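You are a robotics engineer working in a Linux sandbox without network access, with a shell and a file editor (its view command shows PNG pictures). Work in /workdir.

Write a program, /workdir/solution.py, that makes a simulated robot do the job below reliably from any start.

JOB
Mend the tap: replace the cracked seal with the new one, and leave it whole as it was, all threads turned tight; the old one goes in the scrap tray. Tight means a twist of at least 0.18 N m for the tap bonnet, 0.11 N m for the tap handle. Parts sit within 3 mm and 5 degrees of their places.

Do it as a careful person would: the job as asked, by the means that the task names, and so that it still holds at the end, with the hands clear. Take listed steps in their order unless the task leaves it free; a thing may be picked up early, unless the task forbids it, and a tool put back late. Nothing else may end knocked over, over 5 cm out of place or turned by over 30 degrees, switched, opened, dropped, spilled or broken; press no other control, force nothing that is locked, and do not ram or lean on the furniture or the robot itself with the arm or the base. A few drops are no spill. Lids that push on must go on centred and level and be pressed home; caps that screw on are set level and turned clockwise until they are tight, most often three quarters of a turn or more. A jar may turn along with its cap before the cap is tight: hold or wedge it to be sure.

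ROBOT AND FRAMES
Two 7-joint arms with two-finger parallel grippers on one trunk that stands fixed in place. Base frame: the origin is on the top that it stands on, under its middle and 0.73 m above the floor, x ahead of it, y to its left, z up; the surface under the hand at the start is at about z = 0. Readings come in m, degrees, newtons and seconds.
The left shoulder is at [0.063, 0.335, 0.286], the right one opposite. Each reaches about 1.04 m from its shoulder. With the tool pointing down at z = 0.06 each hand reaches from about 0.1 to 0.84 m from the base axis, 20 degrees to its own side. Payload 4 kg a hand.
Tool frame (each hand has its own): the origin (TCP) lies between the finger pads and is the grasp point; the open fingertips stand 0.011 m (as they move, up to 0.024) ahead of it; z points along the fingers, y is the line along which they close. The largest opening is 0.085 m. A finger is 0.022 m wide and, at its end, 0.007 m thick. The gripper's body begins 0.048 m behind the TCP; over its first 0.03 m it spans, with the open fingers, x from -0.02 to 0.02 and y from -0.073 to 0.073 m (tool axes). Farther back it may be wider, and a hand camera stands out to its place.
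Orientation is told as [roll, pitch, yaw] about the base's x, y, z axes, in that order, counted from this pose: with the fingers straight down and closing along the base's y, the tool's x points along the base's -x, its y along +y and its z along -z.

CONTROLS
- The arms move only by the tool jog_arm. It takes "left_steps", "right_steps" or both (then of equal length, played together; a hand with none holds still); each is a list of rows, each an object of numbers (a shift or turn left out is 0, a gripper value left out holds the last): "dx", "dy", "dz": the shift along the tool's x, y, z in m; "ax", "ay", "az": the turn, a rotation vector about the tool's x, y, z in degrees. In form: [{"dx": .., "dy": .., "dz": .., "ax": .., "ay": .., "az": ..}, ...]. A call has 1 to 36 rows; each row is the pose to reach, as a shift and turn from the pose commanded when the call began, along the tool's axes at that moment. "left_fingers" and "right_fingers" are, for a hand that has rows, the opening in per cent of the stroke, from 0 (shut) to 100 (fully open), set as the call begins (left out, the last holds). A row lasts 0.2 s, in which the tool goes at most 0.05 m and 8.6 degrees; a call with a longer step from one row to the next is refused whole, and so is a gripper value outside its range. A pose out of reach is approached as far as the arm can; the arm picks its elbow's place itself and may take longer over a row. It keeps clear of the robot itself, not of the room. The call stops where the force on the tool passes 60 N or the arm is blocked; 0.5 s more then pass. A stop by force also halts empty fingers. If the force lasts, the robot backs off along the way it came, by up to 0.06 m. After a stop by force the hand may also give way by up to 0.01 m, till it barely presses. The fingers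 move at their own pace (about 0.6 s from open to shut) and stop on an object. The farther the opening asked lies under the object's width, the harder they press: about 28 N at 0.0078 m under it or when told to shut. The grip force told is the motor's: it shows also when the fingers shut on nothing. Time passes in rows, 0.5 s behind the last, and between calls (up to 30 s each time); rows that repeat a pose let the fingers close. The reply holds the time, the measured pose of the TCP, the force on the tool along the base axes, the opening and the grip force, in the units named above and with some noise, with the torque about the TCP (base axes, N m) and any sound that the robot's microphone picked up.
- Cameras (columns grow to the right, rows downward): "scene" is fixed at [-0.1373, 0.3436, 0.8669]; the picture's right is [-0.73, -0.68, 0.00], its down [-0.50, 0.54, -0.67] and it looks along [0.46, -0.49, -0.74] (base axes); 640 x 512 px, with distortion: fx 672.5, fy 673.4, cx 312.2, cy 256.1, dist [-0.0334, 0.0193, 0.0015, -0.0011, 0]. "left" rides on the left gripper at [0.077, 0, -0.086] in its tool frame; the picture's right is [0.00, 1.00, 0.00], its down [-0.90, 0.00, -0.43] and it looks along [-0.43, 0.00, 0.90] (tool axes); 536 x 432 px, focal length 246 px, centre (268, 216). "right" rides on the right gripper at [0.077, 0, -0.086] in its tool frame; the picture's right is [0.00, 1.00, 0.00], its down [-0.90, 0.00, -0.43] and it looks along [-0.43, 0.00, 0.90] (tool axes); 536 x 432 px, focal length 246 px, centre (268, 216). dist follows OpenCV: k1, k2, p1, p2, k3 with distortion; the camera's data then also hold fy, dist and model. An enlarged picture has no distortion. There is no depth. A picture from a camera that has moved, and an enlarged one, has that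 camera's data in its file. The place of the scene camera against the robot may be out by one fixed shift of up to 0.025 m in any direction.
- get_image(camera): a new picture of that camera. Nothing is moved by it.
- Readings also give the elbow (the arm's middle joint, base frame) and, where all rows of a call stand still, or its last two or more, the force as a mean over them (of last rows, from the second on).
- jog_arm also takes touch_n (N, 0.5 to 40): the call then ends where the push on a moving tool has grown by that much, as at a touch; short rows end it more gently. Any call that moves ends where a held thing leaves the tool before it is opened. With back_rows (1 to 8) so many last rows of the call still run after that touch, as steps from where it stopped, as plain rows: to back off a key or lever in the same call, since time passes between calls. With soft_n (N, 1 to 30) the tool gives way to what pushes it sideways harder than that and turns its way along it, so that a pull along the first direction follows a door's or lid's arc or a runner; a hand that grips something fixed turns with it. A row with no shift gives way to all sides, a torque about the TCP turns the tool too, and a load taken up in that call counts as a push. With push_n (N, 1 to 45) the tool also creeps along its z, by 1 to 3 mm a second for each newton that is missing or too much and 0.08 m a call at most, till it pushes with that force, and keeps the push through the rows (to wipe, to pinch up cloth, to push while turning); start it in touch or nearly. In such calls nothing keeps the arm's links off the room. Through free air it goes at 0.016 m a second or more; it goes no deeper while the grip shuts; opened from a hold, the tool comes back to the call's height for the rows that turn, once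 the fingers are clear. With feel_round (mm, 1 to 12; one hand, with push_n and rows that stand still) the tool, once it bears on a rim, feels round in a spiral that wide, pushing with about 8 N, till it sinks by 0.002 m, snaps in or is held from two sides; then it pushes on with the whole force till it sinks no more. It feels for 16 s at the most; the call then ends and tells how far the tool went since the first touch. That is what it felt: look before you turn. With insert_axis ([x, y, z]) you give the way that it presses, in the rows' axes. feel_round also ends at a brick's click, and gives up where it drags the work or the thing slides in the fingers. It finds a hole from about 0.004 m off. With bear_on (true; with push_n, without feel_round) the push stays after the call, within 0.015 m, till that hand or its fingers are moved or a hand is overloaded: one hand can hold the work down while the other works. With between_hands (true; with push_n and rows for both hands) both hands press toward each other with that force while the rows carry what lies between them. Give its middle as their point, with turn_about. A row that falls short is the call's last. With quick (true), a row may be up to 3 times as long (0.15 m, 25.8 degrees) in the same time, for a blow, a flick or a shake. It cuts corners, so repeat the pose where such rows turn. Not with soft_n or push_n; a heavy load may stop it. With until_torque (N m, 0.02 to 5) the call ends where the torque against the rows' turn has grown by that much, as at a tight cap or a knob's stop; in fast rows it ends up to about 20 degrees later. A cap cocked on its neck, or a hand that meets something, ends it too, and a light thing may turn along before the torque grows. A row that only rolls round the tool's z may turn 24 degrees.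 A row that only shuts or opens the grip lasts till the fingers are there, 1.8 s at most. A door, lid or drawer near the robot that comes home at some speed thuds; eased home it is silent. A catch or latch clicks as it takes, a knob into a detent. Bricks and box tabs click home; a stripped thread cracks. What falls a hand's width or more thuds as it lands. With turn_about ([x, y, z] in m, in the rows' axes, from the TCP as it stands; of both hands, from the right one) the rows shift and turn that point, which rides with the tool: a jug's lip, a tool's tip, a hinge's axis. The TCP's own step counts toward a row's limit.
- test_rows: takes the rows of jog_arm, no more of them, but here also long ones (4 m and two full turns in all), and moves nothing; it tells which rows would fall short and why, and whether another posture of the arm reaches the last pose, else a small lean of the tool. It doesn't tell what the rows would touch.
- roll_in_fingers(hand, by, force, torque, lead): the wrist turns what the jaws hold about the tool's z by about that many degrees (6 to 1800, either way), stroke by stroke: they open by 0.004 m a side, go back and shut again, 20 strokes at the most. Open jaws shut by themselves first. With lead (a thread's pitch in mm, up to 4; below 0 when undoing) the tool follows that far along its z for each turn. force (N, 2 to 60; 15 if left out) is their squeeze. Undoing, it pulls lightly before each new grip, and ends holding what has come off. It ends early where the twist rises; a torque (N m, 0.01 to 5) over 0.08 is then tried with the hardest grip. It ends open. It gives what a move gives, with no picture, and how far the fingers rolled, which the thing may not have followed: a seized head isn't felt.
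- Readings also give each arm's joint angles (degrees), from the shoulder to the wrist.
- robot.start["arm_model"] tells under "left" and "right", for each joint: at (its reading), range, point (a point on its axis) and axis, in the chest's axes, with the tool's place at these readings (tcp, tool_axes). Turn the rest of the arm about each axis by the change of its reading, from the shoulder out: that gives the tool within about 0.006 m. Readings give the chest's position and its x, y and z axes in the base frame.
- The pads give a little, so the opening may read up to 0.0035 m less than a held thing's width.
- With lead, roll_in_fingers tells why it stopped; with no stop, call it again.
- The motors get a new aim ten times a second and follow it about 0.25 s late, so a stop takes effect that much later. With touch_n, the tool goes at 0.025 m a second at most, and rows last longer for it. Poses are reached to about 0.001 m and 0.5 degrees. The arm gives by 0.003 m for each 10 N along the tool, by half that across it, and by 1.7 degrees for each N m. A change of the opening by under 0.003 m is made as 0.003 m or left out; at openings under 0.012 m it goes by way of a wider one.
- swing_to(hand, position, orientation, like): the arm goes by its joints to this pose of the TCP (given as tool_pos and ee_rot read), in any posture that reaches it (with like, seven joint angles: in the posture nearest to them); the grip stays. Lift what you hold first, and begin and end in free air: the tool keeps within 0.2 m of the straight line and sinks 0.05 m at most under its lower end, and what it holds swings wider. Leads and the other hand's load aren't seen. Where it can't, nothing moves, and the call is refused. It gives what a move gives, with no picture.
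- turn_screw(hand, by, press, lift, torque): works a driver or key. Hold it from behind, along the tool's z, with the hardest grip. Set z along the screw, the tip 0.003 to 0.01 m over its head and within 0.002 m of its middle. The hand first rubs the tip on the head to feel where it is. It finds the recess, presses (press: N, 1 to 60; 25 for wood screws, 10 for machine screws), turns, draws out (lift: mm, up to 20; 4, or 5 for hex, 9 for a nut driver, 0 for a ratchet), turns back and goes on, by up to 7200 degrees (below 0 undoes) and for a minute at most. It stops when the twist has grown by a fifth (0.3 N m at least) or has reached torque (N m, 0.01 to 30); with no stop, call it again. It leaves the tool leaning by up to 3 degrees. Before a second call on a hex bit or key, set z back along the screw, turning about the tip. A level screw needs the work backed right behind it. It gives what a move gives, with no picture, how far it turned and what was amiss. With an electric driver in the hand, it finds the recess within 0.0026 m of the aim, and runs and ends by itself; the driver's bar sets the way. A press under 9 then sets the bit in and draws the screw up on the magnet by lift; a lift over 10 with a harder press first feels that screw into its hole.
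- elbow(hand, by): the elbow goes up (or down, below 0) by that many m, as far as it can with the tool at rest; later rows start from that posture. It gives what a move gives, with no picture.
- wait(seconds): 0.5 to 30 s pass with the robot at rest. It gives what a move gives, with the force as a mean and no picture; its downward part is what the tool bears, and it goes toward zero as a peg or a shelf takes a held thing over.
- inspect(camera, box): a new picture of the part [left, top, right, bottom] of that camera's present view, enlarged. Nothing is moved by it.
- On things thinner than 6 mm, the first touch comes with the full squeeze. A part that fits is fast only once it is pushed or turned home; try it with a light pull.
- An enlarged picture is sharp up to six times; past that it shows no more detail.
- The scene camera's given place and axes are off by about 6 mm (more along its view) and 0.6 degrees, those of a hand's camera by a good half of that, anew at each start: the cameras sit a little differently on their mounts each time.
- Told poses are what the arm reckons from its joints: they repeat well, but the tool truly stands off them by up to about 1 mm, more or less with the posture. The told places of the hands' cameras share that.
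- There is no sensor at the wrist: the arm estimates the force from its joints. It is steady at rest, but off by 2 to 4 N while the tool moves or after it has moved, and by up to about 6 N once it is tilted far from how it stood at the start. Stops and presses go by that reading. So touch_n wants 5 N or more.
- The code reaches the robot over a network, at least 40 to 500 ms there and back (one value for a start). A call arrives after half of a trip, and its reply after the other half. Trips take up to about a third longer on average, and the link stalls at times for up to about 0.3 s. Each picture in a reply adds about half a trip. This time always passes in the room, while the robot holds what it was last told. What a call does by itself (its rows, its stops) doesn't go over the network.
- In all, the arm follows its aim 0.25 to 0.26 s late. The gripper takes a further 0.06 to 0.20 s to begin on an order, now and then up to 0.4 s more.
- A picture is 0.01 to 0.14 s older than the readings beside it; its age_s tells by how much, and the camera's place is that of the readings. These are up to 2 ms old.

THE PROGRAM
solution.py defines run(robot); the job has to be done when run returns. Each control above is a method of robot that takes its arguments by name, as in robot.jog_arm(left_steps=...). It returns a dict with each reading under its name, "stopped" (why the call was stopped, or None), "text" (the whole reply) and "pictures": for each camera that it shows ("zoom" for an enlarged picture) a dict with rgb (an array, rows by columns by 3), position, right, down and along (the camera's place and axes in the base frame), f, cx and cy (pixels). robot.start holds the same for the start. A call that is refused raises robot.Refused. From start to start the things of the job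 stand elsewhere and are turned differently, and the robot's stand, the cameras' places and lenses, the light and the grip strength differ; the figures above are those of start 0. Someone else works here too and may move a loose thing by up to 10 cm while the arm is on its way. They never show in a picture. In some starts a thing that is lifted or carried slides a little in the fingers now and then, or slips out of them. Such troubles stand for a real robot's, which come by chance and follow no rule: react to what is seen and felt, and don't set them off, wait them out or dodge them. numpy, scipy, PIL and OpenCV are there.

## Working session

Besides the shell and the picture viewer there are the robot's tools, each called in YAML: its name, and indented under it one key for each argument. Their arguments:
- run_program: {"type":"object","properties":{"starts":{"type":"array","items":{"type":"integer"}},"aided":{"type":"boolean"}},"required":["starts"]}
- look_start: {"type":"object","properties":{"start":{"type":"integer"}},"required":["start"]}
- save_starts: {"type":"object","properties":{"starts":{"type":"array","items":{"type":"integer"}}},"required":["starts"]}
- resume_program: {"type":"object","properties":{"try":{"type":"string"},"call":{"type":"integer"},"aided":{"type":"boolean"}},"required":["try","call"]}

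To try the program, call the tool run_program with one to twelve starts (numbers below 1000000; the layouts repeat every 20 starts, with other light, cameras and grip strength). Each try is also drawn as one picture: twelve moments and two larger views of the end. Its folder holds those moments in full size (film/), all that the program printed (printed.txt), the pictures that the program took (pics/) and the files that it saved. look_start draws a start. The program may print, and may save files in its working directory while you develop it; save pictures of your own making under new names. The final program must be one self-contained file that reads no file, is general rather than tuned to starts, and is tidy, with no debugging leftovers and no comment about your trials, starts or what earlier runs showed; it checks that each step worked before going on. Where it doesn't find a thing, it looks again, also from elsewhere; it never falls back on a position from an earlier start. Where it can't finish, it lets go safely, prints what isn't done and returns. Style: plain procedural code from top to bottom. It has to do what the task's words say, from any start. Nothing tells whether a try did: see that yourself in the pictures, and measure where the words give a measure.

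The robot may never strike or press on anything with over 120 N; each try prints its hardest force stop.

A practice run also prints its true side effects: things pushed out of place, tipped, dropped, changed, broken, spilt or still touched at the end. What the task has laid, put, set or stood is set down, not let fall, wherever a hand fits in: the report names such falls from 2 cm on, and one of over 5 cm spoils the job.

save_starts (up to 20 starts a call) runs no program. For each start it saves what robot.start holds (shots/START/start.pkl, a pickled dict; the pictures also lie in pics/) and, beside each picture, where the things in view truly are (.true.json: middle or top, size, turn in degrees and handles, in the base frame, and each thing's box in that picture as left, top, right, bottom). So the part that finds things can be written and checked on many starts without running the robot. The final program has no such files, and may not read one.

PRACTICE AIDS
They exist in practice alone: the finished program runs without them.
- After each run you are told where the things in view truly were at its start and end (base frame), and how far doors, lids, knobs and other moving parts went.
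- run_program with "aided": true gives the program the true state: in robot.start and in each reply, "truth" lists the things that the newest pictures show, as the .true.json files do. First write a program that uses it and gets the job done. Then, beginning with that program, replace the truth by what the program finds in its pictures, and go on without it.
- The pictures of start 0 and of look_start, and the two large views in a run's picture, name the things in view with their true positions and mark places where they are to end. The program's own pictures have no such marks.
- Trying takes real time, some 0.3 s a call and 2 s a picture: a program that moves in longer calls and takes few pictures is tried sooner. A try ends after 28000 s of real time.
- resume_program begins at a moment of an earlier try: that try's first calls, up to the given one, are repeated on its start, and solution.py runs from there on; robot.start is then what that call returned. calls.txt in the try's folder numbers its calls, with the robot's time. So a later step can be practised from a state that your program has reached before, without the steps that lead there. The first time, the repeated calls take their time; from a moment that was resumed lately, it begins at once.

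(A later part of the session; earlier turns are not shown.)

```bash
cd /workdir/w; ls -la; cat build.sh; wc -l p_head.py v_core.py v_plan.py p_move.py p_job.py d_hooks.py
```

```text
total 10140
drwxr-xr-x 3 agent agent    4096 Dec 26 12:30 .
drwxr-xr-x 8 agent agent    4096 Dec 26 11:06 ..
-rw-r--r-- 1 agent agent    3242 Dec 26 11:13 X.pkl
-rw-r--r-- 1 agent agent   49809 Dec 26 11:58 all.py
-rw-r--r-- 1 agent agent   49809 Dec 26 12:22 all_019.py
-rw-r--r-- 1 agent agent     330 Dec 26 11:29 build.sh
-rw-r--r-- 1 agent agent    2113 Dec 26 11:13 cal1.py
-rw-r--r-- 1 agent agent    1783 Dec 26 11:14 cal2.pkl
-rw-r--r-- 1 agent agent    2756 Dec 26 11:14 cal2.py
-rw-r--r-- 1 agent agent    4547 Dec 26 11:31 d_hooks.py
-rw-r--r-- 1 agent agent     558 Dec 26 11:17 dev.py
-rw-r--r-- 1 agent agent    1838 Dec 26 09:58 e1.py
-rw-r--r-- 1 agent agent     856 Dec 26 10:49 e10.py
-rw-r--r-- 1 agent agent    1336 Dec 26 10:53 e11.py
-rw-r--r-- 1 agent agent    1228 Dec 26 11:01 e12.py
-rw-r--r-- 1 agent agent     638 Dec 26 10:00 e2.py
-rw-r--r-- 1 agent agent     614 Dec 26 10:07 e3.py
-rw-r--r-- 1 agent agent     601 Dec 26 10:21 e4.py
-rw-r--r-- 1 agent agent    1273 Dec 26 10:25 e5.py
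-rw-r--r-- 1 agent agent    1390 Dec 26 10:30 e6.py
-rw-r--r-- 1 agent agent    1424 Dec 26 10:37 e7.py
-rw-r--r-- 1 agent agent    1775 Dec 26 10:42 e8.py
-rw-r--r-- 1 agent agent     539 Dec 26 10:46 e9.py
-rw-r--r-- 1 agent agent    1694 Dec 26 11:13 geo.py
-rw-r--r-- 1 agent agent    4187 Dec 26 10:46 lib.py
-rw-r--r-- 1 agent agent    4187 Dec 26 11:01 lib0.py
-rw-r--r-- 1 agent agent  171795 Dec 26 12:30 m.png
-rw-r--r-- 1 agent agent 1219186 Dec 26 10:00 m2.png
-rw-r--r-- 1 agent agent     325 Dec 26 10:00 mont.py
drwxr-xr-x 2 agent agent    4096 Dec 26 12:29 old019
-rw-r--r-- 1 agent agent    3520 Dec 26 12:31 p_head.py
-rw-r--r-- 1 agent agent   24069 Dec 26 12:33 p_job.py
-rw-r--r-- 1 agent agent   13470 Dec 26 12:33 p_move.py
-rw-r--r-- 1 agent agent 4408326 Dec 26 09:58 scenes0.png
-rw-r--r-- 1 agent agent 4211764 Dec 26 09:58 scenes1.png
-rw-r--r-- 1 agent agent     597 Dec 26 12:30 show.py
-rw-r--r-- 1 agent agent     564 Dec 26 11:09 t1.py
-rw-r--r-- 1 agent agent     645 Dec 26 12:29 t10.py
-rw-r--r-- 1 agent agent     992 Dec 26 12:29 t11.py
-rw-r--r-- 1 agent agent     530 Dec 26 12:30 t12.py
-rw-r--r-- 1 agent agent    1268 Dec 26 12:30 t13.py
-rw-r--r-- 1 agent agent     688 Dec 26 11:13 t2.py
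-rw-r--r-- 1 agent agent     543 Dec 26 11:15 t3.py
-rw-r--r-- 1 agent agent    1815 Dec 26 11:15 t4.py
-rw-r--r-- 1 agent agent    1267 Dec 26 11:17 t5.py
-rw-r--r-- 1 agent agent     672 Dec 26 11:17 t6.py
-rw-r--r-- 1 agent agent    1095 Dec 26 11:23 t7.py
-rw-r--r-- 1 agent agent    1439 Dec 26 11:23 t8.py
-rw-r--r-- 1 agent agent     746 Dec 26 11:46 t9.py
-rw-r--r-- 1 agent agent   12462 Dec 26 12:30 v_core.py
-rw-r--r-- 1 agent agent    1567 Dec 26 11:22 v_head.py
-rw-r--r-- 1 agent agent    6845 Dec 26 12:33 v_plan.py
-rw-r--r-- 1 agent agent    3771 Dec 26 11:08 vis0.py
-rw-r--r-- 1 agent agent     196 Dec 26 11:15 x0left.pkl
cd /workdir/w
cat p_head.py v_core.py > all.py; printf '\n\n' >> all.py; cat v_plan.py p_move.py p_job.py >> all.py
if [ "$1" = final ]; then cp all.py ../solution.py; else cat all.py d_hooks.py $2 > ../solution.py; fi
python3 -m pyflakes all.py 2>/dev/null; python3 -c "import ast;ast.parse(open('/workdir/solution.py').read())"
   63 p_head.py
  254 v_core.py
  151 v_plan.py
  300 p_move.py
  528 p_job.py
   65 d_hooks.py
 1361 total
```

```bash
cd /workdir/w; cat p_head.py v_core.py
```

```text
"""Mend the tap: handle and bonnet off, cracked seal into the scrap tray, new seal on, all screwed tight again.

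Lengths are in metres unless marked. A pose is [x, y, z, roll, pitch, yaw] of a tool, angles in degrees;
its pitch is called the lean. One arm works at a time while the other waits at its side.
"""
import cv2
import numpy as np
from scipy.optimize import least_squares
from scipy.spatial.transform import Rotation

UP = np.array([0.0, 0.0, 1.0])
SIDE = {'left': 1, 'right': -1}
SHOULDER = np.array([0.063, 0.335, 0.286])
YAWS = range(-150, 151, 15)
LEANS = (-35, -20, -10, 0, 10, 20, 35, 45, 55)
TOO_AWKWARD = 40
STUD_TOP = 0.127
TRAY_FLOOR = 0.004
STROKE = 120  # degrees of one turn of the wrist on a thread
TIGHT = 0.33  # N m

# The table top as a map of square cells.
CELL = 0.002
CELLS = np.stack(np.meshgrid(np.arange(-0.12, 0.66, CELL), np.arange(-0.56, 0.6, CELL), 0.0, indexing='ij'), -1)[:, :, 0]
WORK_AREA = (CELLS[..., 0] > -0.06) & (CELLS[..., 0] < 0.56) & (abs(CELLS[..., 1] - 0.02) < 0.48)
MAST_CELLS = (abs(CELLS[..., 0] + 0.02) < 0.09) & (abs(CELLS[..., 1]) < 0.034) | (np.linalg.norm(CELLS, axis=2) < 0.05)
ARM_CELLS = np.hypot(CELLS[..., 0] - SHOULDER[0], abs(CELLS[..., 1]) - SHOULDER[1]) < 0.048
ROBOT_CELLS = MAST_CELLS | ARM_CELLS

# Edges of a finger pad as its camera sees them: both ends (mm, y from the pad's face), points, brighter side.
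PAD_EDGES = [((8, 0.2, 21.45), (-8, 0.2, 21.45), 12, -1), ((-11.2, 0.2, 19), (-11.2, 0.2, -12), 20, -1),
             ((10.9, 5.5, 17.75), (10.9, 2.5, 17.75), 6, -1), ((10.9, 6.8, -12), (10.9, 6.8, 10), 10, 1),
             ((10.9, 1.7, 17), (10.9, 1.7, -12), 12, 1), ((10.9, 3, -16.2), (10.9, 6.5, -16.2), 8, 1),
             ((-11.2, 0.8, -16.1), (-11.2, 3, -16.1), 5, -1)]

# The round parts. profile, rims, flanks and bore are (radius, height) in mm; seat is the height of the centre on
# the whole tap; the pads shut to `shut` and hold `grip` above the centre, `depth` ahead of the tool's origin.
# The seals have no thread (no turns), are soft, and are the same either way up.
HANDLE = dict(name='handle', width=0.0305, height=0.079, taper=0.058, seat=0.1535, pitch=0.00125, turns=6,
              shut=0.0185, grip=0.0245, depth=0.0, bore=0,
              profile=[(12, 0), (12, 17), (11.2, 18), (15.5, 59), (15.5, 72), (10, 79)],
              rims=[(12, 0), (12, 17), (15.7, 59), (15.8, 66), (15.5, 72), (10, 79)],
              flanks=[((12, 1), (12, 16), 5), ((11.4, 20), (15.3, 57), 14)])
BONNET = dict(name='bonnet', width=0.034, height=0.023, taper=0.0, seat=0.0895, pitch=0.0015, turns=3,
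              shut=0.022, grip=0.0, depth=0.016, bore=5.4,
              profile=[(17.1, 0), (17.1, 19), (16.3, 22), (15.6, 23)],
              rims=[(17, 0), (17.1, 18.9), (15.55, 23), (5.6, 22.9)], flanks=[((17, 1), (17, 18), 6)])
NEW_SEAL = dict(name='new seal', width=0.0207, height=0.011, taper=0.0, seat=0.0915, pitch=0.0, turns=0,
                shut=0.017, grip=0.0, depth=0.021, bore=5.2,
                profile=[(9.7, 0), (10.5, 0.7), (10.5, 10.3), (9.7, 11)],
                rims=[(6.3, 0), (5.2, 1), (10.5, 0.7), (10.5, 10.3), (5.2, 10), (6.3, 11)],
                flanks=[((10.5, 1), (10.5, 10), 4)])
OLD_SEAL = dict(NEW_SEAL, name='cracked seal')
PARTS = (HANDLE, BONNET, OLD_SEAL, NEW_SEAL)

state = {}  # the robot, its last readings, the commanded poses, the cameras, the working hand, what it holds
world = {}  # where things were last seen


class Setback(Exception):
    """Something did not go as planned."""


# ---------------------------------------------------------------- pictures and edges

def unit(v):
    return v / np.linalg.norm(v, axis=-1, keepdims=True)


def turned(rotvec):
    return Rotation.from_rotvec(rotvec).as_matrix()


def project(pic, points):
    """Pixel places of points of the base frame."""
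    d = np.asarray(points) - pic['position']
    scale = pic['f'] / np.maximum(d @ pic['along'], 1e-3)
    return np.stack([pic['cx'] + scale * (d @ pic['right']), pic['cy'] + scale * (d @ pic['down'])], -1)


def sample(image, uv):
    flat = (uv.reshape(len(uv), -1, 2) - 0.5).astype(np.float32)
    values = cv2.remap(image, flat[..., 0], flat[..., 1], cv2.INTER_LINEAR, borderMode=cv2.BORDER_REPLICATE)
    return values.reshape(uv.shape[:-1] + image.shape[2:])


def tones(pic, blur):
    """The picture blurred, on a scale that gives dark and bright edges a like weight."""
    if ('tones', blur) not in pic:
        pic['tones', blur] = 60 * np.log(cv2.GaussianBlur(pic['rgb'].astype(np.float32), (0, 0), blur) + 40)
    return pic['tones', blur]


def in_picture(pic, uv, margin=3):
    return ((uv > margin) & (uv < np.array(pic['rgb'].shape[1::-1]) - margin)).all(-1)


def in_pixels(pic, points, tangents):
    """Pixel places of edge points, and the directions across the edges."""
    uv = project(pic, points)
    along = unit(project(pic, points + 1e-4 * tangents) - uv)
    return uv, along[..., ::-1] * [1, -1]


def nearest_edges(pic, uv, across, sign, reach):
    """Offset to the clearest edge near each point, and a weight from 0 to 1 for it."""
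    steps = np.arange(-reach - 1, reach + 1.01, 0.5)
    profile = sample(tones(pic, 1.0), uv[:, None] + steps[None, :, None] * across[:, None])
    change, steps = profile[:, 2:] - profile[:, :-2], steps[1:-1]
    strength = np.linalg.norm(change, axis=2) * (change.sum(2) * np.reshape(sign, (-1, 1)) >= 0)
    peak = np.zeros_like(strength, bool)
    peak[:, 1:-1] = (strength[:, 1:-1] >= strength[:, :-2]) & (strength[:, 1:-1] > strength[:, 2:])
    worth = peak * strength / (strength + 6) * np.exp(-0.5 * (steps / reach) ** 2)
    k, rows = np.clip(worth.argmax(1), 1, len(steps) - 2), np.arange(len(uv))
    a, b, c = strength[rows, k - 1], strength[rows, k], strength[rows, k + 1]
    offset = steps[k] + 0.5 * np.clip((a - c) / (2 * (a - 2 * b + c) - 1e-9), -1, 1)
    return offset, b / (b + 2) * (b > 1.0) * peak[rows, k] * in_picture(pic, uv)


def fit_edges(pic, pixels, start, expected, spread, reach, sign=0):
    """One round of drawing a model's edges, pixels(values), onto those of the picture."""
    uv, across = pixels(start)
    offset, weight = nearest_edges(pic, uv, across, sign, reach)
    target, scale = uv + offset[:, None] * across, max(0.7, reach / 4)

    def misses(values):
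        return ((pixels(values)[0] - target) * across).sum(1)

    def cost(values):
        e = misses(values) / scale
        return np.r_[weight * np.sign(e) * np.sqrt(np.log1p(e * e)), (values - expected) / spread]

    values = least_squares(cost, start, x_scale=spread, max_nfev=8).x
    matched = (abs(misses(values)) < 1.2) & (weight > 0)
    return values, matched.sum() / max(in_picture(pic, uv).sum(), len(uv) / 2)


def best_shift(pic, points, tangents, shifts, width, sign=None):
    """The shift that lays the edge points best on edges about `width` pixels wide, and its score."""
    across = in_pixels(pic, points, tangents)[1] * width
    image = tones(pic, width / 2)
    scores = []
    for some in np.array_split(shifts, len(shifts) // 2000 + 1):
        uv = project(pic, points + some[:, None])
        change = sample(image, uv + across) - sample(image, uv - across)
        change = np.linalg.norm(change, axis=2) if sign is None else change.mean(2) * sign
        scores.append(np.mean(change / (abs(change) + 15) * in_picture(pic, uv), 1))
    scores = np.concatenate(scores)
    return shifts[scores.argmax()], scores.max()


def grid(step, *halves):
    axes = [np.arange(-round(half / step), round(half / step) + 1) * step for half in halves]
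    return np.stack(np.meshgrid(*axes), -1).reshape(-1, len(halves))


def line(a, b, count):
    a, b = np.array(a, float), np.array(b, float)
    return np.linspace(a, b, count), np.tile(unit(b - a), (count, 1))


def joined(edges):
    return np.vstack([e[0] for e in edges]), np.vstack([e[1] for e in edges])


# ---------------------------------------------------------------- the hand cameras' true places

def remounted(pic, mount):
    """The picture with its camera shifted and turned (tool axes) from the told place."""
    axes = pic['tool'][1]
    turn = turned(axes @ mount[3:])
    return dict(pic, position=pic['position'] + axes @ mount[:3],
                **{name: turn @ pic[name] for name in ('right', 'down', 'along')})


def fit_mount(pic):
    """How far a hand's camera is off its told place, from the edges of that hand's finger pads."""
    edges, sign = [], []
    for side in (1, -1):
        for a, b, count, brighter in PAD_EDGES:
            a, b = ((np.array(end) / 1000 + [0, pic['opening'] / 2, 0]) * [1, side, 1] for end in (a, b))
            edges.append(line(a, b, count))
            sign += [brighter * side] * count
    (origin, axes), (points, tangents), sign = pic['tool'], joined(edges), np.array(sign)
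    points, tangents = origin + points @ axes.T, tangents @ axes.T
    shift, _ = best_shift(pic, points, tangents, grid(0.0007, 0.011, 0.009, 0.014) @ axes.T, 4, sign)
    mount, spread = np.r_[-shift @ axes, 0, 0, 0], np.array([0.003, 0.003, 0.004, 0.004, 0.004, 0.004])
    for reach in (6, 4, 2, 2):
        mount, match = fit_edges(pic, lambda m: in_pixels(remounted(pic, m), points, tangents),
                                 mount, np.zeros(6), spread, reach, sign)
    return mount, match


# ---------------------------------------------------------------- round parts

def resting_height(part, axis):
    """How high a part's centre is over what it rests on."""
    radii, heights = np.array(part['profile']).T / 1000
    return np.max(radii * np.hypot(*axis[:2]) - (heights - part['height'] / 2) * axis[2])


def resting_axes(part):
    """The axes of a part that stands, stands on its head or lies on its side."""
    headings = np.radians(np.arange(0, 360 if part['turns'] else 180, 5 if part is HANDLE else 10))
    return [UP] + [-UP] * bool(part['turns']) + [unit(np.array([np.cos(h), np.sin(h), part['taper']])) for h in headings]


def hidden_by_fingers(pic, points):
    origin, axes = pic['tool']
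    eye, points = (pic['position'] - origin) @ axes, (points - origin) @ axes
    path = points[:, None] + np.linspace(0, 0.5, 40)[None, :, None] * (eye - points)[:, None]
    x, y, z = abs(path[..., 0]), abs(path[..., 1]) - pic['opening'] / 2, path[..., 2]
    pads = (x < 0.012) & (y > -0.0005) & (y < 0.008) & (z < 0.025)
    links = (x < 0.016) & (y > 0.004) & (y < 0.025) & (z < 0.012)
    return (pads | links).any(1)


def outline(pic, part, centre, axis):
    """Points and tangents of the rims and flanks of a round part that the camera can see; a grip makes it oval."""
    radii, heights = np.array(part['profile']).T / 1000
    foot = centre - axis * heights[-1] / 2
    eye = pic['position'] - foot
    eye_height = eye @ axis
    eye_out = np.linalg.norm(eye - eye_height * axis)
    u = (eye - eye_height * axis) / eye_out
    v = np.cross(axis, u)
    edges = []
    for radius, height in np.array(part['rims']) / 1000:
        angle = np.linspace(-np.pi, np.pi, int(16 + 2400 * radius), endpoint=False)[:, None]
        edges.append((foot + height * axis + radius * (np.cos(angle) * u + np.sin(angle) * v),
                      np.cos(angle) * v - np.sin(angle) * u))
    for (r0, z0), (r1, z1), count in part['flanks']:
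        cosine = (r0 + (r1 - r0) / (z1 - z0) * (eye_height * 1000 - z0)) / 1000 / eye_out
        for side in (1, -1) if abs(cosine) < 1 else ():
            out = cosine * u + side * np.sqrt(1 - cosine ** 2) * v
            edges.append(line(foot + (r0 * out + z0 * axis) / 1000, foot + (r1 * out + z1 * axis) / 1000, count))
    points, tangents = joined(edges)
    path = points[:, None] - foot + np.geomspace(0.0005, 0.1, 40)[None, :, None] * unit(pic['position'] - points)[:, None]
    up = path @ axis
    out = np.linalg.norm(path - up[..., None] * axis, axis=2)
    solid = (up > 2e-4) & (up < heights[-1] - 2e-4) & (out < np.interp(up, heights, radii) - 3e-4)
    solid &= out > part['bore'] / 1000 + 2e-4 if part['bore'] else True
    jaws, squash = pic['tool'][1][:, 1], max(0, 1 - pic['opening'] / part['width'])
    for direction, growth in ((jaws, -0.85 * squash), (np.cross(jaws, axis), 0.15 * squash)):
        points += growth * np.outer((points - centre) @ direction, direction)
    seen = ~solid.any(1) & ~hidden_by_fingers(pic, points)
    return points[seen], tangents[seen]


def fit_part(pic, part, centre, axis, spread, frame=np.eye(3)):
    """A round part's centre and axis drawn onto the picture, and the share of its edges that match.

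    spread tells how far it may shift along, and turn about, the axes of the frame.
    """
    values, match = np.zeros(6), 0.0
    for reach in (6, 4, 2, 2):
        here, turn = centre + frame @ values[:3], turned(frame @ values[3:])
        points, tangents = outline(pic, part, here, turn @ axis)
        if len(points) < 20:
            return centre, axis, 0.0
        points, tangents = (points - here) @ turn, tangents @ turn

        def pixels(v):
            q = turned(frame @ v[3:])
            return in_pixels(pic, centre + frame @ v[:3] + points @ q.T, tangents @ q.T)

        values, match = fit_edges(pic, pixels, values, np.zeros(6), np.array(spread), reach)
    return centre + frame @ values[:3], turned(frame @ values[3:]) @ axis, match


def has_its_colour(pic, part, centre, axis):
    """The new seal is blue, and no other part is."""
    points = centre + 0.8 * (outline(pic, part, centre, axis)[0] - centre)
    colour = np.log(sample(pic['rgb'].astype(np.float32), project(pic, points)[None])[0] + 12)
    return (np.median(colour[:, 2] - colour[:, 0]) > 0.4) == (part is NEW_SEAL)


def find_part(pic, part, guesses, shifts, spread, frame=np.eye(3), width=3):
    """Centre, axis and match of the best fit of a part, starting from guesses (centre, axis) and shifts of them."""
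    trials = []
    for centre, axis in guesses:
        points, tangents = outline(pic, part, centre, axis)
        if len(points) >= 20:
            shift, score = best_shift(pic, points, tangents, shifts, width)
            trials.append((score, centre + shift, axis))
    fits = [fit_part(pic, part, *trial[1:], spread, frame) for trial in sorted(trials, key=lambda t: -t[0])[:4]]
    fits = [fit for fit in fits if fit[2] > 0.2 and has_its_colour(pic, part, *fit[:2])]
    return max(fits, key=lambda fit: fit[2], default=(*guesses[0], 0.0))


def find_near(pic, part, guesses, radius, leeway=0.0):
    """A part that rests within this radius of one of the guesses; leeway frees its height and its tilt."""
    pixel = np.linalg.norm(guesses[0][0] - pic['position']) / pic['f']
    step = max(3 * pixel, radius / 25)
    spread = [0.003, 0.003, 0.0001 + leeway, 0.005 + 30 * leeway, 0.005 + 30 * leeway, 0.1]
    return find_part(pic, part, guesses, grid(step, radius, radius, 0), spread, width=step / pixel)


def find_on_stud(pic, part, centre, rise):
    """A part on the stud, at this centre or up to `rise` above it."""
    shifts = grid(0.0006, 0.0012, 0.0012, rise / 2 + 0.003) + rise / 2 * UP
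    return find_part(pic, part, [(centre, UP)], shifts, [0.0003, 0.0003, 0.003, 0.005, 0.005, 0.005])


def find_in_fingers(pic, part, centre, axis):
    """A held part, in the tool's axes; it may have slid, or swung about the line of the jaws."""
    origin, axes = pic['tool']
    pivot, fits = centre + part['grip'] * axis, []
    for tilts, reach in (([0], 0.002), (range(-30, 31, 5), 0.012)):
        turns = [turned([0, np.radians(tilt), 0]) for tilt in tilts]
        guesses = [(origin + axes @ (pivot + turn @ (centre - pivot)), axes @ turn @ axis) for turn in turns]
        shifts = grid(0.0006, reach, 0, reach) @ axes.T
        fits.append(find_part(pic, part, guesses, shifts, [0.003, 0.001, 0.003, 0.03, 0.08, 0.03], axes))
        if fits[0][2] > 0.7:
            break
    seen, along, match = fits[-1] if fits[-1][2] > fits[0][2] + 0.05 else fits[0]
    return (seen - origin) @ axes, along @ axes, match
```

```bash
cd /workdir/w; cat v_plan.py p_move.py
```

```text
# ---------------------------------------------------------------- the table seen from above

def plan_view(pic, z=0.0):
    """The picture laid onto the table's cells, as log colours against the table's own, and the cells seen."""
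    points = CELLS + z * UP
    uv = project(pic, points)
    ray = unit(points - pic['position']) @ pic['tool'][1]
    beside_gap = abs(ray[..., 1]) > pic['opening'] / 0.3 - 0.03
    behind_hand = (ray[..., 0] < -0.57 * ray[..., 2]) & beside_gap | (ray[..., 0] < -1.4 * ray[..., 2])
    seen = in_picture(pic, uv) & ~behind_hand
    colour = np.log(sample(cv2.GaussianBlur(pic['rgb'].astype(np.float32), (0, 0), 0.7), uv) + 12)
    return colour - np.median(colour[seen & WORK_AREA], axis=0), seen


def blobs(mask, least_area):
    """Masks of the connected patches of at least that area, the largest first."""
    count, labels, stats, _ = cv2.connectedComponentsWithStats(mask.astype(np.uint8))
    areas = stats[:, cv2.CC_STAT_AREA] * CELL ** 2
    return [labels == k for k in np.argsort(-areas) if k > 0 and areas[k] >= least_area]


def disc(radius):
    size = 2 * int(round(radius / CELL)) + 1
    return cv2.getStructuringElement(cv2.MORPH_ELLIPSE, (size, size))


def grown(mask, radius):
    return cv2.dilate(mask.astype(np.uint8), disc(radius)) > 0


def shrunk(mask, radius):
    return cv2.erode(mask.astype(np.uint8), disc(radius)) > 0


def hull(mask):
    filled = np.zeros(mask.shape, np.uint8)
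    return cv2.fillConvexPoly(filled, cv2.convexHull(cv2.findNonZero(mask.astype(np.uint8))), 1) > 0


def distances(place):
    return np.hypot(CELLS[..., 0] - place[0], CELLS[..., 1] - place[1])


def round_cells(place, radius):
    return distances(place) < radius


def box_cells(place, x0, x1, half_y):
    """The cells under a box, given in the axes of a place (x, y, heading)."""
    local = (CELLS - [place[0], place[1], 0]) @ turned(place[2] * UP)
    return (local[..., 0] > x0) & (local[..., 0] < x1) & (abs(local[..., 1]) < half_y)


def leaflet_cells(pic):
    colour, seen = plan_view(pic)
    pale = seen & (colour[..., 2] - colour[..., 0] > 0.2) & (colour[..., 1] > 0.2) & (CELLS[..., 0] > 0.15)
    found = blobs(grown(shrunk(pale, 0.004), 0.012), 0.012)
    return hull(found[0]) if found else np.zeros(seen.shape, bool)


def red_cells(pic, z):
    colour, seen = plan_view(pic, z)
    return seen & (colour[..., 0] - colour[..., 1] > 0.3)


def spot_tray(pic):
    """Place (x, y, heading) of the red tray, or None."""
    for blob in blobs(red_cells(pic, 0.025), 0.004):
        (x, y), sides, angle = cv2.minAreaRect(CELLS[blob][:, :2].astype(np.float32))
        if abs(max(sides) - 0.132) < 0.016 and abs(min(sides) - 0.102) < 0.016:
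            return np.array([x, y, np.radians(angle if sides[0] > sides[1] else angle + 90)])
    return None


def spot_blue(pic, printed):
    """Middle of the bluest seal-sized patch that is no print on the leaflet, or None."""
    colour, seen = plan_view(pic, 0.008)
    blue = colour[..., 2] - colour[..., 1]
    found = [b for b in blobs(seen & WORK_AREA & ~printed & ~ROBOT_CELLS & (blue > 0.48), 6e-5) if b.sum() * CELL ** 2 < 9e-4]
    return CELLS[max(found, key=lambda b: blue[b].max())].mean(0) + 0.0055 * UP if found else None


def plate_edges(place):
    """The top edges of the tap's base plate; the place is that of the tap's upright axis."""
    front, back, side, z = -0.0206, 0.1002, 0.0701, 0.0047
    edges = [line((front, -0.025, z), (front, -0.065, z), 8), line((front, 0.065, z), (front, 0.025, z), 8),
             line((-0.015, -side, z), (0.095, -side, z), 18), line((0.095, side, z), (-0.015, side, z), 18),
             line((back, -0.066, z), (back, -0.048, z), 5), line((back, 0.048, z), (back, 0.066, z), 5)]
    (points, tangents), turn = joined(edges), turned(place[2] * UP)
    return points @ turn.T + [place[0], place[1], 0], tangents @ turn.T


def fit_plate(pic, place, reaches):
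    match = 0.0
    for reach in reaches:
        place, match = fit_edges(pic, lambda p: in_pixels(pic, *plate_edges(p)), place, place,
                                 np.array([0.01, 0.01, 0.1]), reach)
    return place, match


def spot_tap(pic, printed):
    """Place (x, y, heading) of the tap, from its grey plate and the handle over it, or None."""
    colour, seen = plan_view(pic, 0.005)
    grey = seen & WORK_AREA & ~printed & ~ROBOT_CELLS & (colour[..., 2] - colour[..., 0] > 0.38)
    share = cv2.filter2D(grey.astype(np.float32), -1, disc(0.06) / disc(0.06).sum())
    if share.max() < 0.4:
        return None
    middle = CELLS[share > 0.9 * share.max()].mean(0)
    trials = []
    for heading in np.radians(np.arange(-180, 180, 5)):
        place = np.r_[middle[:2] - 0.04 * np.array([np.cos(heading), np.sin(heading)]), heading]
        shift, score = best_shift(pic, *plate_edges(place), grid(0.003, 0.03, 0.03, 0), 1.5)
        place[:2] += shift[:2]
        handle = outline(pic, HANDLE, np.r_[place[:2], HANDLE['seat']], UP)
        trials.append((score + best_shift(pic, *handle, grid(0.002, 0.004, 0.004, 0), 1.5)[1], place))
    place, match = fit_plate(pic, max(trials, key=lambda t: t[0])[1], (3, 2))
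    return place if match > 0.55 else None


def clutter_cells(pic):
    """Cells that show something other than bare table, and the cells seen."""
    colour, seen = plan_view(pic)
    smooth = cv2.medianBlur(colour, 5)
    odd = (smooth[..., 2] - smooth[..., 0] > 0.24) | (abs(smooth[..., 0] - smooth[..., 1]) > 0.2) | (smooth[..., 0] < -0.55)
    slope = np.hypot(*np.gradient(smooth[..., 0] + 0.5 * (smooth[..., 0] - smooth[..., 2])))
    return (odd | (slope > 0.045)) & shrunk(seen, 0.006), shrunk(seen, 0.006)


def novelty(pics, earlier):
    """For each cell, how much it looks like a small dark thing that the earlier pictures did not show."""
    total, views = 0.0, 0.0
    for pic in pics:
        alike = min(earlier, key=lambda old: np.linalg.norm(old['position'] - pic['position']))
        (now, seen), (before, seen_before) = plan_view(pic['as told'], 0.01), plan_view(alike['as told'], 0.01)
        change = np.maximum(cv2.erode(before, disc(0.003)) - now, now - cv2.dilate(before, disc(0.003))).max(2)
        seen &= seen_before
        total, views = total + np.clip(change / 0.5, 0, 1) * (now[..., 0] < -0.25) * seen, views + seen
    mean = (total / np.maximum(views, 1.5)).astype(np.float32)
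    near, around = (cv2.filter2D(mean, -1, disc(radius) / disc(radius).sum()) for radius in (0.012, 0.045))
    return near - around


def peaks(worth, count, apart):
    """The places of the highest values on the map, at least that far apart."""
    worth, places = worth.copy(), []
    for _ in range(count):
        places.append(CELLS[np.unravel_index(worth.argmax(), worth.shape)].copy())
        worth[round_cells(places[-1], apart)] = -np.inf
    return places




# ---------------------------------------------------------------- moving an arm

def axes_of(pose):
    return Rotation.from_euler('xyz', pose[3:], degrees=True).as_matrix() @ np.diag([-1.0, 1.0, -1.0])


def raised(pose, by):
    return pose + [0, 0, by, 0, 0, 0]


def reading(hand, name):
    return np.array(state['readings'][f'{hand}_{name}'])


def measured(hand):
    return np.r_[reading(hand, 'tool_pos'), reading(hand, 'ee_rot')]


def rows_to(hand, poses):
    start = state['aim'][hand]
    axes, rows = axes_of(start), []
    for pose in poses:
        turn = Rotation.from_matrix(axes.T @ axes_of(pose)).as_rotvec(degrees=True)
        rows.append(dict(zip(('dx', 'dy', 'dz', 'ax', 'ay', 'az'), map(float, np.r_[(pose - start)[:3] @ axes, turn]))))
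    return {f'{hand}_steps': rows}


def jog(hand, poses, opening=None, bound=False, **options):
    """Play these poses as rows; True unless the call was stopped. bound: the tool holds on to something fixed."""
    if opening is not None:
        options[f'{hand}_fingers'] = float(np.clip(opening / 0.085 * 100, 0, 100))
    state['readings'] = state['robot'].jog_arm(**rows_to(hand, poses), **options)
    stopped, miss = state['readings']['stopped'], measured(hand) - poses[-1]
    if stopped or np.linalg.norm(miss[:3]) > (0.006 if bound else 0.0015) or max(abs(miss[3:])) > 3:
        state['aim'][hand] = measured(hand)
    else:
        state['aim'][hand] = poses[-1] + (0 if bound else 0.25) * miss
    if state['held'] and reading(state['hand'], 'finger_force') < 1.5:
        part, state['held'] = state['held'][0], None
        world['last seen'][part['name']] = measured(state['hand'])[:3]
        raise Setback(f"the {part['name']} has slipped out of the fingers")
    return not stopped


def straight(start, end, pace=0.04, turn=8.0):
    angle = np.linalg.norm(end[3:] - start[3:])
    count = int(max(1, np.ceil(np.linalg.norm(end[:3] - start[:3]) / pace), np.ceil(angle / turn)))
    return list(np.linspace(start, end, count + 1)[1:])


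def glide(hand, poses, opening=None, **options):
    """Play a path of any length; True unless it was stopped."""
    chunk = 20 if abs(poses[-1][5] - state['aim'][hand][5]) > 150 else 36
    return all(jog(hand, poses[k:k + chunk], opening if k == 0 else None, **options) for k in range(0, len(poses), chunk))


def feel_to(hand, pose, force=9, pace=0.005):
    """Go slowly toward a pose; True if nothing was touched on the way."""
    return glide(hand, straight(state['aim'][hand], pose, pace), touch_n=force)


def is_at(hand, pose):
    miss = measured(hand) - pose
    return np.linalg.norm(miss[:3]) < 0.003 and max(abs(miss[3:])) < 2


def go(hand, *waypoints, opening=None):
    """Go through free air by these poses, and make sure of the last one."""
    for _ in range(3):
        corners = [state['aim'][hand], *waypoints]
        path = [pose for a, b in zip(corners, corners[1:]) for pose in straight(a, b)]
        whole = glide(hand, path + path[-1:], opening)
        if is_at(hand, waypoints[-1]):
            return
        if not whole:
            break
        waypoints = waypoints[-1:]
    raise Setback(f'the {hand} arm did not get to where it was sent')


def set_fingers(hand, opening):
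    jog(hand, [state['aim'][hand]], opening, bound=True)


# ---------------------------------------------------------------- room for the hand

def same_place(a, b):
    return b is not None and np.linalg.norm(a[:2] - b[:2]) < 0.009


def height_map(without=None):
    """How high things stand on each cell of the table, leaving out the stud and the parts at one place."""
    heights = np.where(world['clutter'], 0.034, 0.0)
    tap, tray = world['tap'], world['tray']
    layers = [(box_cells(tap, -0.021, 0.1, 0.07), 0.0047), (box_cells(tap, -0.06, 0.115, 0.014), 0.075),
              (box_cells(tap, 0.045, 0.07, 0.028), 0.085), (box_cells(tap, 0.066, 0.078, 0.045), 0.106),
              (box_cells(tray, -0.066, 0.066, 0.051) & ~box_cells(tray, -0.062, 0.062, 0.047), 0.026),
              (box_cells(tray, -0.066, 0.066, 0.051), TRAY_FLOOR),
              (world['leaflet'], 0.27), (MAST_CELLS, 0.108), (ARM_CELLS, 0.34)]
    if not same_place(tap, without):
        layers.append((round_cells(tap, 0.017), STUD_TOP))
    for part, centre, axis in world['parts'].values():
        if not same_place(centre, without):
            layers += [(round_cells(centre + k * part['height'] * axis, part['width'] / 2),
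                        centre[2] + resting_height(part, -axis)) for k in (-0.35, 0, 0.35)]
    for cells, height in layers:
        heights[cells] = np.maximum(heights[cells], height)
    return heights


def obstacles(without=None):
    """The tops of the things that stand on the table, as a thinned list of points."""
    heights = cv2.dilate(height_map(without), np.ones((3, 3), np.uint8))[1::3, 1::3]
    return (CELLS[1::3, 1::3] + heights[..., None] * UP)[heights > 0.006]


def hand_balls(opening):
    """The hand as balls (x, y, z, radius) in tool axes."""
    balls = [(0, 0, z, 0.047) for z in (-0.11, -0.16, -0.21, -0.26, -0.31)]
    for side in (1, -1):
        pad = opening / 2 + 0.004
        balls += [(x, side * pad, z, 0.005) for x in (-0.007, 0.007) for z in (0.019, 0.005)]
        balls += [(0, side * (pad + 0.009), -0.008, 0.015), (0, side * (pad / 2 + 0.031), -0.035, 0.018),
                  (0, side * 0.044, -0.068, 0.024), (0.085, side * 0.01, -0.097, 0.028)]
    return np.array(balls)


def clearance(pose, balls, tops):
    """The least gap between the hand at this pose and the things on the table, up to 0.05."""
    centres = pose[:3] + balls[:, :3] @ axes_of(pose).T
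    near = tops[np.linalg.norm(tops[:, :2] - centres[:, :2].mean(0), axis=1) < 0.25]
    gaps = centres[:, None] - near
    gaps[..., 2] = np.maximum(gaps[..., 2], 0)
    return min(0.05, (np.linalg.norm(gaps, axis=2) - balls[:, 3:]).min(initial=1))


def bearing(hand, place):
    """The yaw at which the hand's camera would point at its own shoulder: the wrist's end of travel."""
    return np.degrees(np.arctan2(place[1] - SIDE[hand] * SHOULDER[1], place[0] - SHOULDER[0]))


def easy_yaw(hand, place, wish=0.0):
    return np.clip(wish, *np.sort(bearing(hand, place) + SIDE[hand] * np.array([50, 250])))


def strain(hand, pose):
    """How awkward a pose is for this arm: under 1 is comfortable."""
    axes = axes_of(pose)
    wrist, camera = pose[:3] - 0.3125 * axes[:, 2], pose[:3] + axes @ [0.085, 0, -0.097]
    out = wrist - SHOULDER * [1, SIDE[hand], 1]
    reach = np.linalg.norm(out)
    cramped = max(0, 0.29 - reach) + max(0, reach - 0.68) + 10 * max(0, 0.04 - camera[2])
    forearm = np.arcsin(out[2] / reach) - np.arccos(np.clip((reach ** 2 - 0.0783) / (0.6286 * reach), -1, 1))
    bend = np.degrees(np.arccos(axes[:, 2] @ (np.cos(forearm) * unit(out * [1, 1, 0]) + np.sin(forearm) * UP)))
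    twisted = abs(pose[5] - easy_yaw(hand, wrist, pose[5])) / 2 + max(0, bend - 105)
    return (cramped / 0.016) ** 2 + (twisted / 5) ** 2 + (pose[4] / 22) ** 2 + abs(pose[5]) / 150


def awkwardness(hand, pose, opening, tops):
    """The arm's strain at a pose, plus how hemmed in the hand is there."""
    cost, balls = strain(hand, pose), hand_balls(opening)
    if cost > TOO_AWKWARD or clearance(raised(pose, 0.05), balls, tops) < 0.006:
        return np.inf
    crowding = ((0.05 - clearance(pose, balls, tops)) / 0.036) ** 8
    return cost + 30 * crowding / (30 + crowding)


def route(hand, goal):
    """Waypoints to a pose: up as far as needed, across, and straight down."""
    start, balls, tops = state['aim'][hand], hand_balls(float(reading(hand, 'width'))), obstacles()
    if state['held']:
        part, centre, axis = state['held']
        balls = np.vstack([balls] + [[*(centre + axis * k * part['height'] / 2), part['width'] / 2] for k in (-0.7, 0.7)])
    if np.linalg.norm((goal - start)[:2]) < 0.012 and max(abs(goal - start)[3:]) < 12:
        return [goal]
    tops, options = tops[tops[:, 2] < 0.3], []
    for level in np.arange(min(start[2], goal[2]), 0.37, 0.02).tolist() + [0.37]:
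        ends = [raised(pose, max(0, level - pose[2])) for pose in (start, goal)]
        gap = min(clearance(pose, balls, tops) for pose in [ends[0]] + straight(*ends, 0.02, 12))
        options.append((min(gap, 0.022), -level, ends))
        if gap > 0.022:
            break
    ends = max(options, key=lambda option: option[:2])[2]
    return ends[0:1] * bool(ends[0][2] > start[2]) + ends[1:] * bool(ends[1][2] > goal[2]) + [goal]


def rest_pose(hand):
    return np.array([0.28, 0.55 * SIDE[hand], 0.42, 0, 0, 100 * SIDE[hand]])


def travel(hand, goal, opening=None):
    go(hand, *route(hand, goal), opening=opening)


def work_with(hand):
    """Make this the working hand, with the other one out of its way."""
    other = 'left' if hand == 'right' else 'right'
    if not is_at(other, rest_pose(other)):
        travel(other, rest_pose(other))
    state['hand'] = hand


def first_in_reach(options):
    """Hand and last pose of the least costly of the options (cost, hand, poses) that its arm can follow."""
    for cost, hand, poses in sorted(options, key=lambda option: option[0])[:40]:
        if cost < np.inf:
            work_with(hand)
            text = state['robot'].test_rows(**rows_to(hand, route(hand, poses[0]) + poses[1:]))['text']
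            if 'fall short' not in text:
                return hand, poses[-1]
    raise Setback('neither arm has a clear way to the place')


def hover(hands, place, height, yaw, opening):
    """Bring one of these hands over a place, turned about so; gives the hand."""
    tops = obstacles()
    poses = [np.r_[place[:2], height + higher, 0, 0, turn] for turn in YAWS for higher in (0, 0.06)]
    hand, pose = first_in_reach([(awkwardness(hand, pose, opening, tops) + abs(pose[5] - yaw) / 40
                                  + 50 * (pose[2] - height) + 2 * (hand != state['hand']), hand, [pose])
                                 for hand in hands for pose in poses])
    travel(hand, pose, opening)
    return hand


# ---------------------------------------------------------------- looking

def with_tool(hand, pic):
    pose = measured(hand)
    pic = dict(pic, tool=(pose[:3], axes_of(pose)), opening=float(reading(hand, 'width')))
    return dict(remounted(pic, state['mount'][hand]), **{'as told': pic})


def wide_view(hand):
    pic = with_tool(hand, state['robot'].get_image(camera=hand)['pictures'][hand])
    origin, axes = pic['tool']
    state['camera'][hand] = dict(pic, position=(pic['position'] - origin) @ axes,
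                                 **{name: pic[name] @ axes for name in ('right', 'down', 'along')})
    return pic


def close_view(hand, centre, radius):
    """An enlarged picture of a ball of that radius round a point."""
    camera, pose = state['camera'][hand], measured(hand)
    point = (centre - pose[:3]) @ axes_of(pose)
    size = np.array(camera['rgb'].shape[1::-1])
    share = np.clip(2 * camera['f'] * radius / max((point - camera['position']) @ camera['along'], 0.01) / size[1], 0.18, 1)
    corner = np.clip(project(camera, point) - share * size / 2, 0, (1 - share) * size)
    box = [int(v) for v in (*corner, *np.minimum(corner + share * size, size))]
    return with_tool(hand, state['robot'].inspect(camera=hand, box=box)['pictures']['zoom'])


def calibrate(hand):
    """Find the true place of a hand's camera, with the table for a background to the fingers."""
    for yaw in (0, 60, -60, 120, -120):
        hover([hand], (max(world['tap'][0], 0.27), world['tap'][1]), 0.27, yaw, 0.05)
        wide_view(hand)
        pose = measured(hand)
        mount, match = fit_mount(close_view(hand, pose[:3] - 0.004 * axes_of(pose)[:, 2], 0.033)['as told'])
        if match > 0.8:
            state['mount'][hand] = mount
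            return
    raise Setback(f'the {hand} camera gives no clear picture of its fingers')


def view_of(hand, part, centre, margin):
    return close_view(hand, centre, np.hypot(part['height'], part['width']) / 2 + margin + 0.004)


def see_part(hand, part, centre, axis, radius):
    """Note and give the centre and axis of a part that should be within this radius of that centre."""
    centre, axis, match = find_near(view_of(hand, part, centre, radius), part, [(centre, axis)], radius)
    if match < 0.45:
        world['parts'].pop(part['name'], None)
        raise Setback(f"the {part['name']} is not where it should be")
    world['parts'][part['name']] = (part, centre, axis)
    world['last seen'][part['name']] = centre
    return centre, axis


def height_on_stud(hand, part, rise):
    """How far over its seat the part is seen on the stud, up to about `rise`; None if it is not seen there."""
    seat = on_stud(part['seat'])
    centre, _, match = find_on_stud(view_of(hand, part, seat + rise / 2 * UP, rise / 2 + 0.004), part, seat, rise)
    if match < 0.55:
        return None
    world['parts'][part['name']] = (part, on_stud(max(centre[2], seat[2])), UP)
    return centre[2] - seat[2]


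def see_held(hand):
    """Measure how the held part sits in the fingers; True if it sits as it was thought to."""
    part, centre, axis = state['held']
    seen, along, match = find_in_fingers(view_of(hand, part, held_centre(hand), 0.004), part, centre, axis)
    if match > 0.45:
        state['held'] = (part, seen, along)
    return match <= 0.45 or np.linalg.norm(seen - centre) < 0.001 and along @ axis > np.cos(np.radians(2))
```

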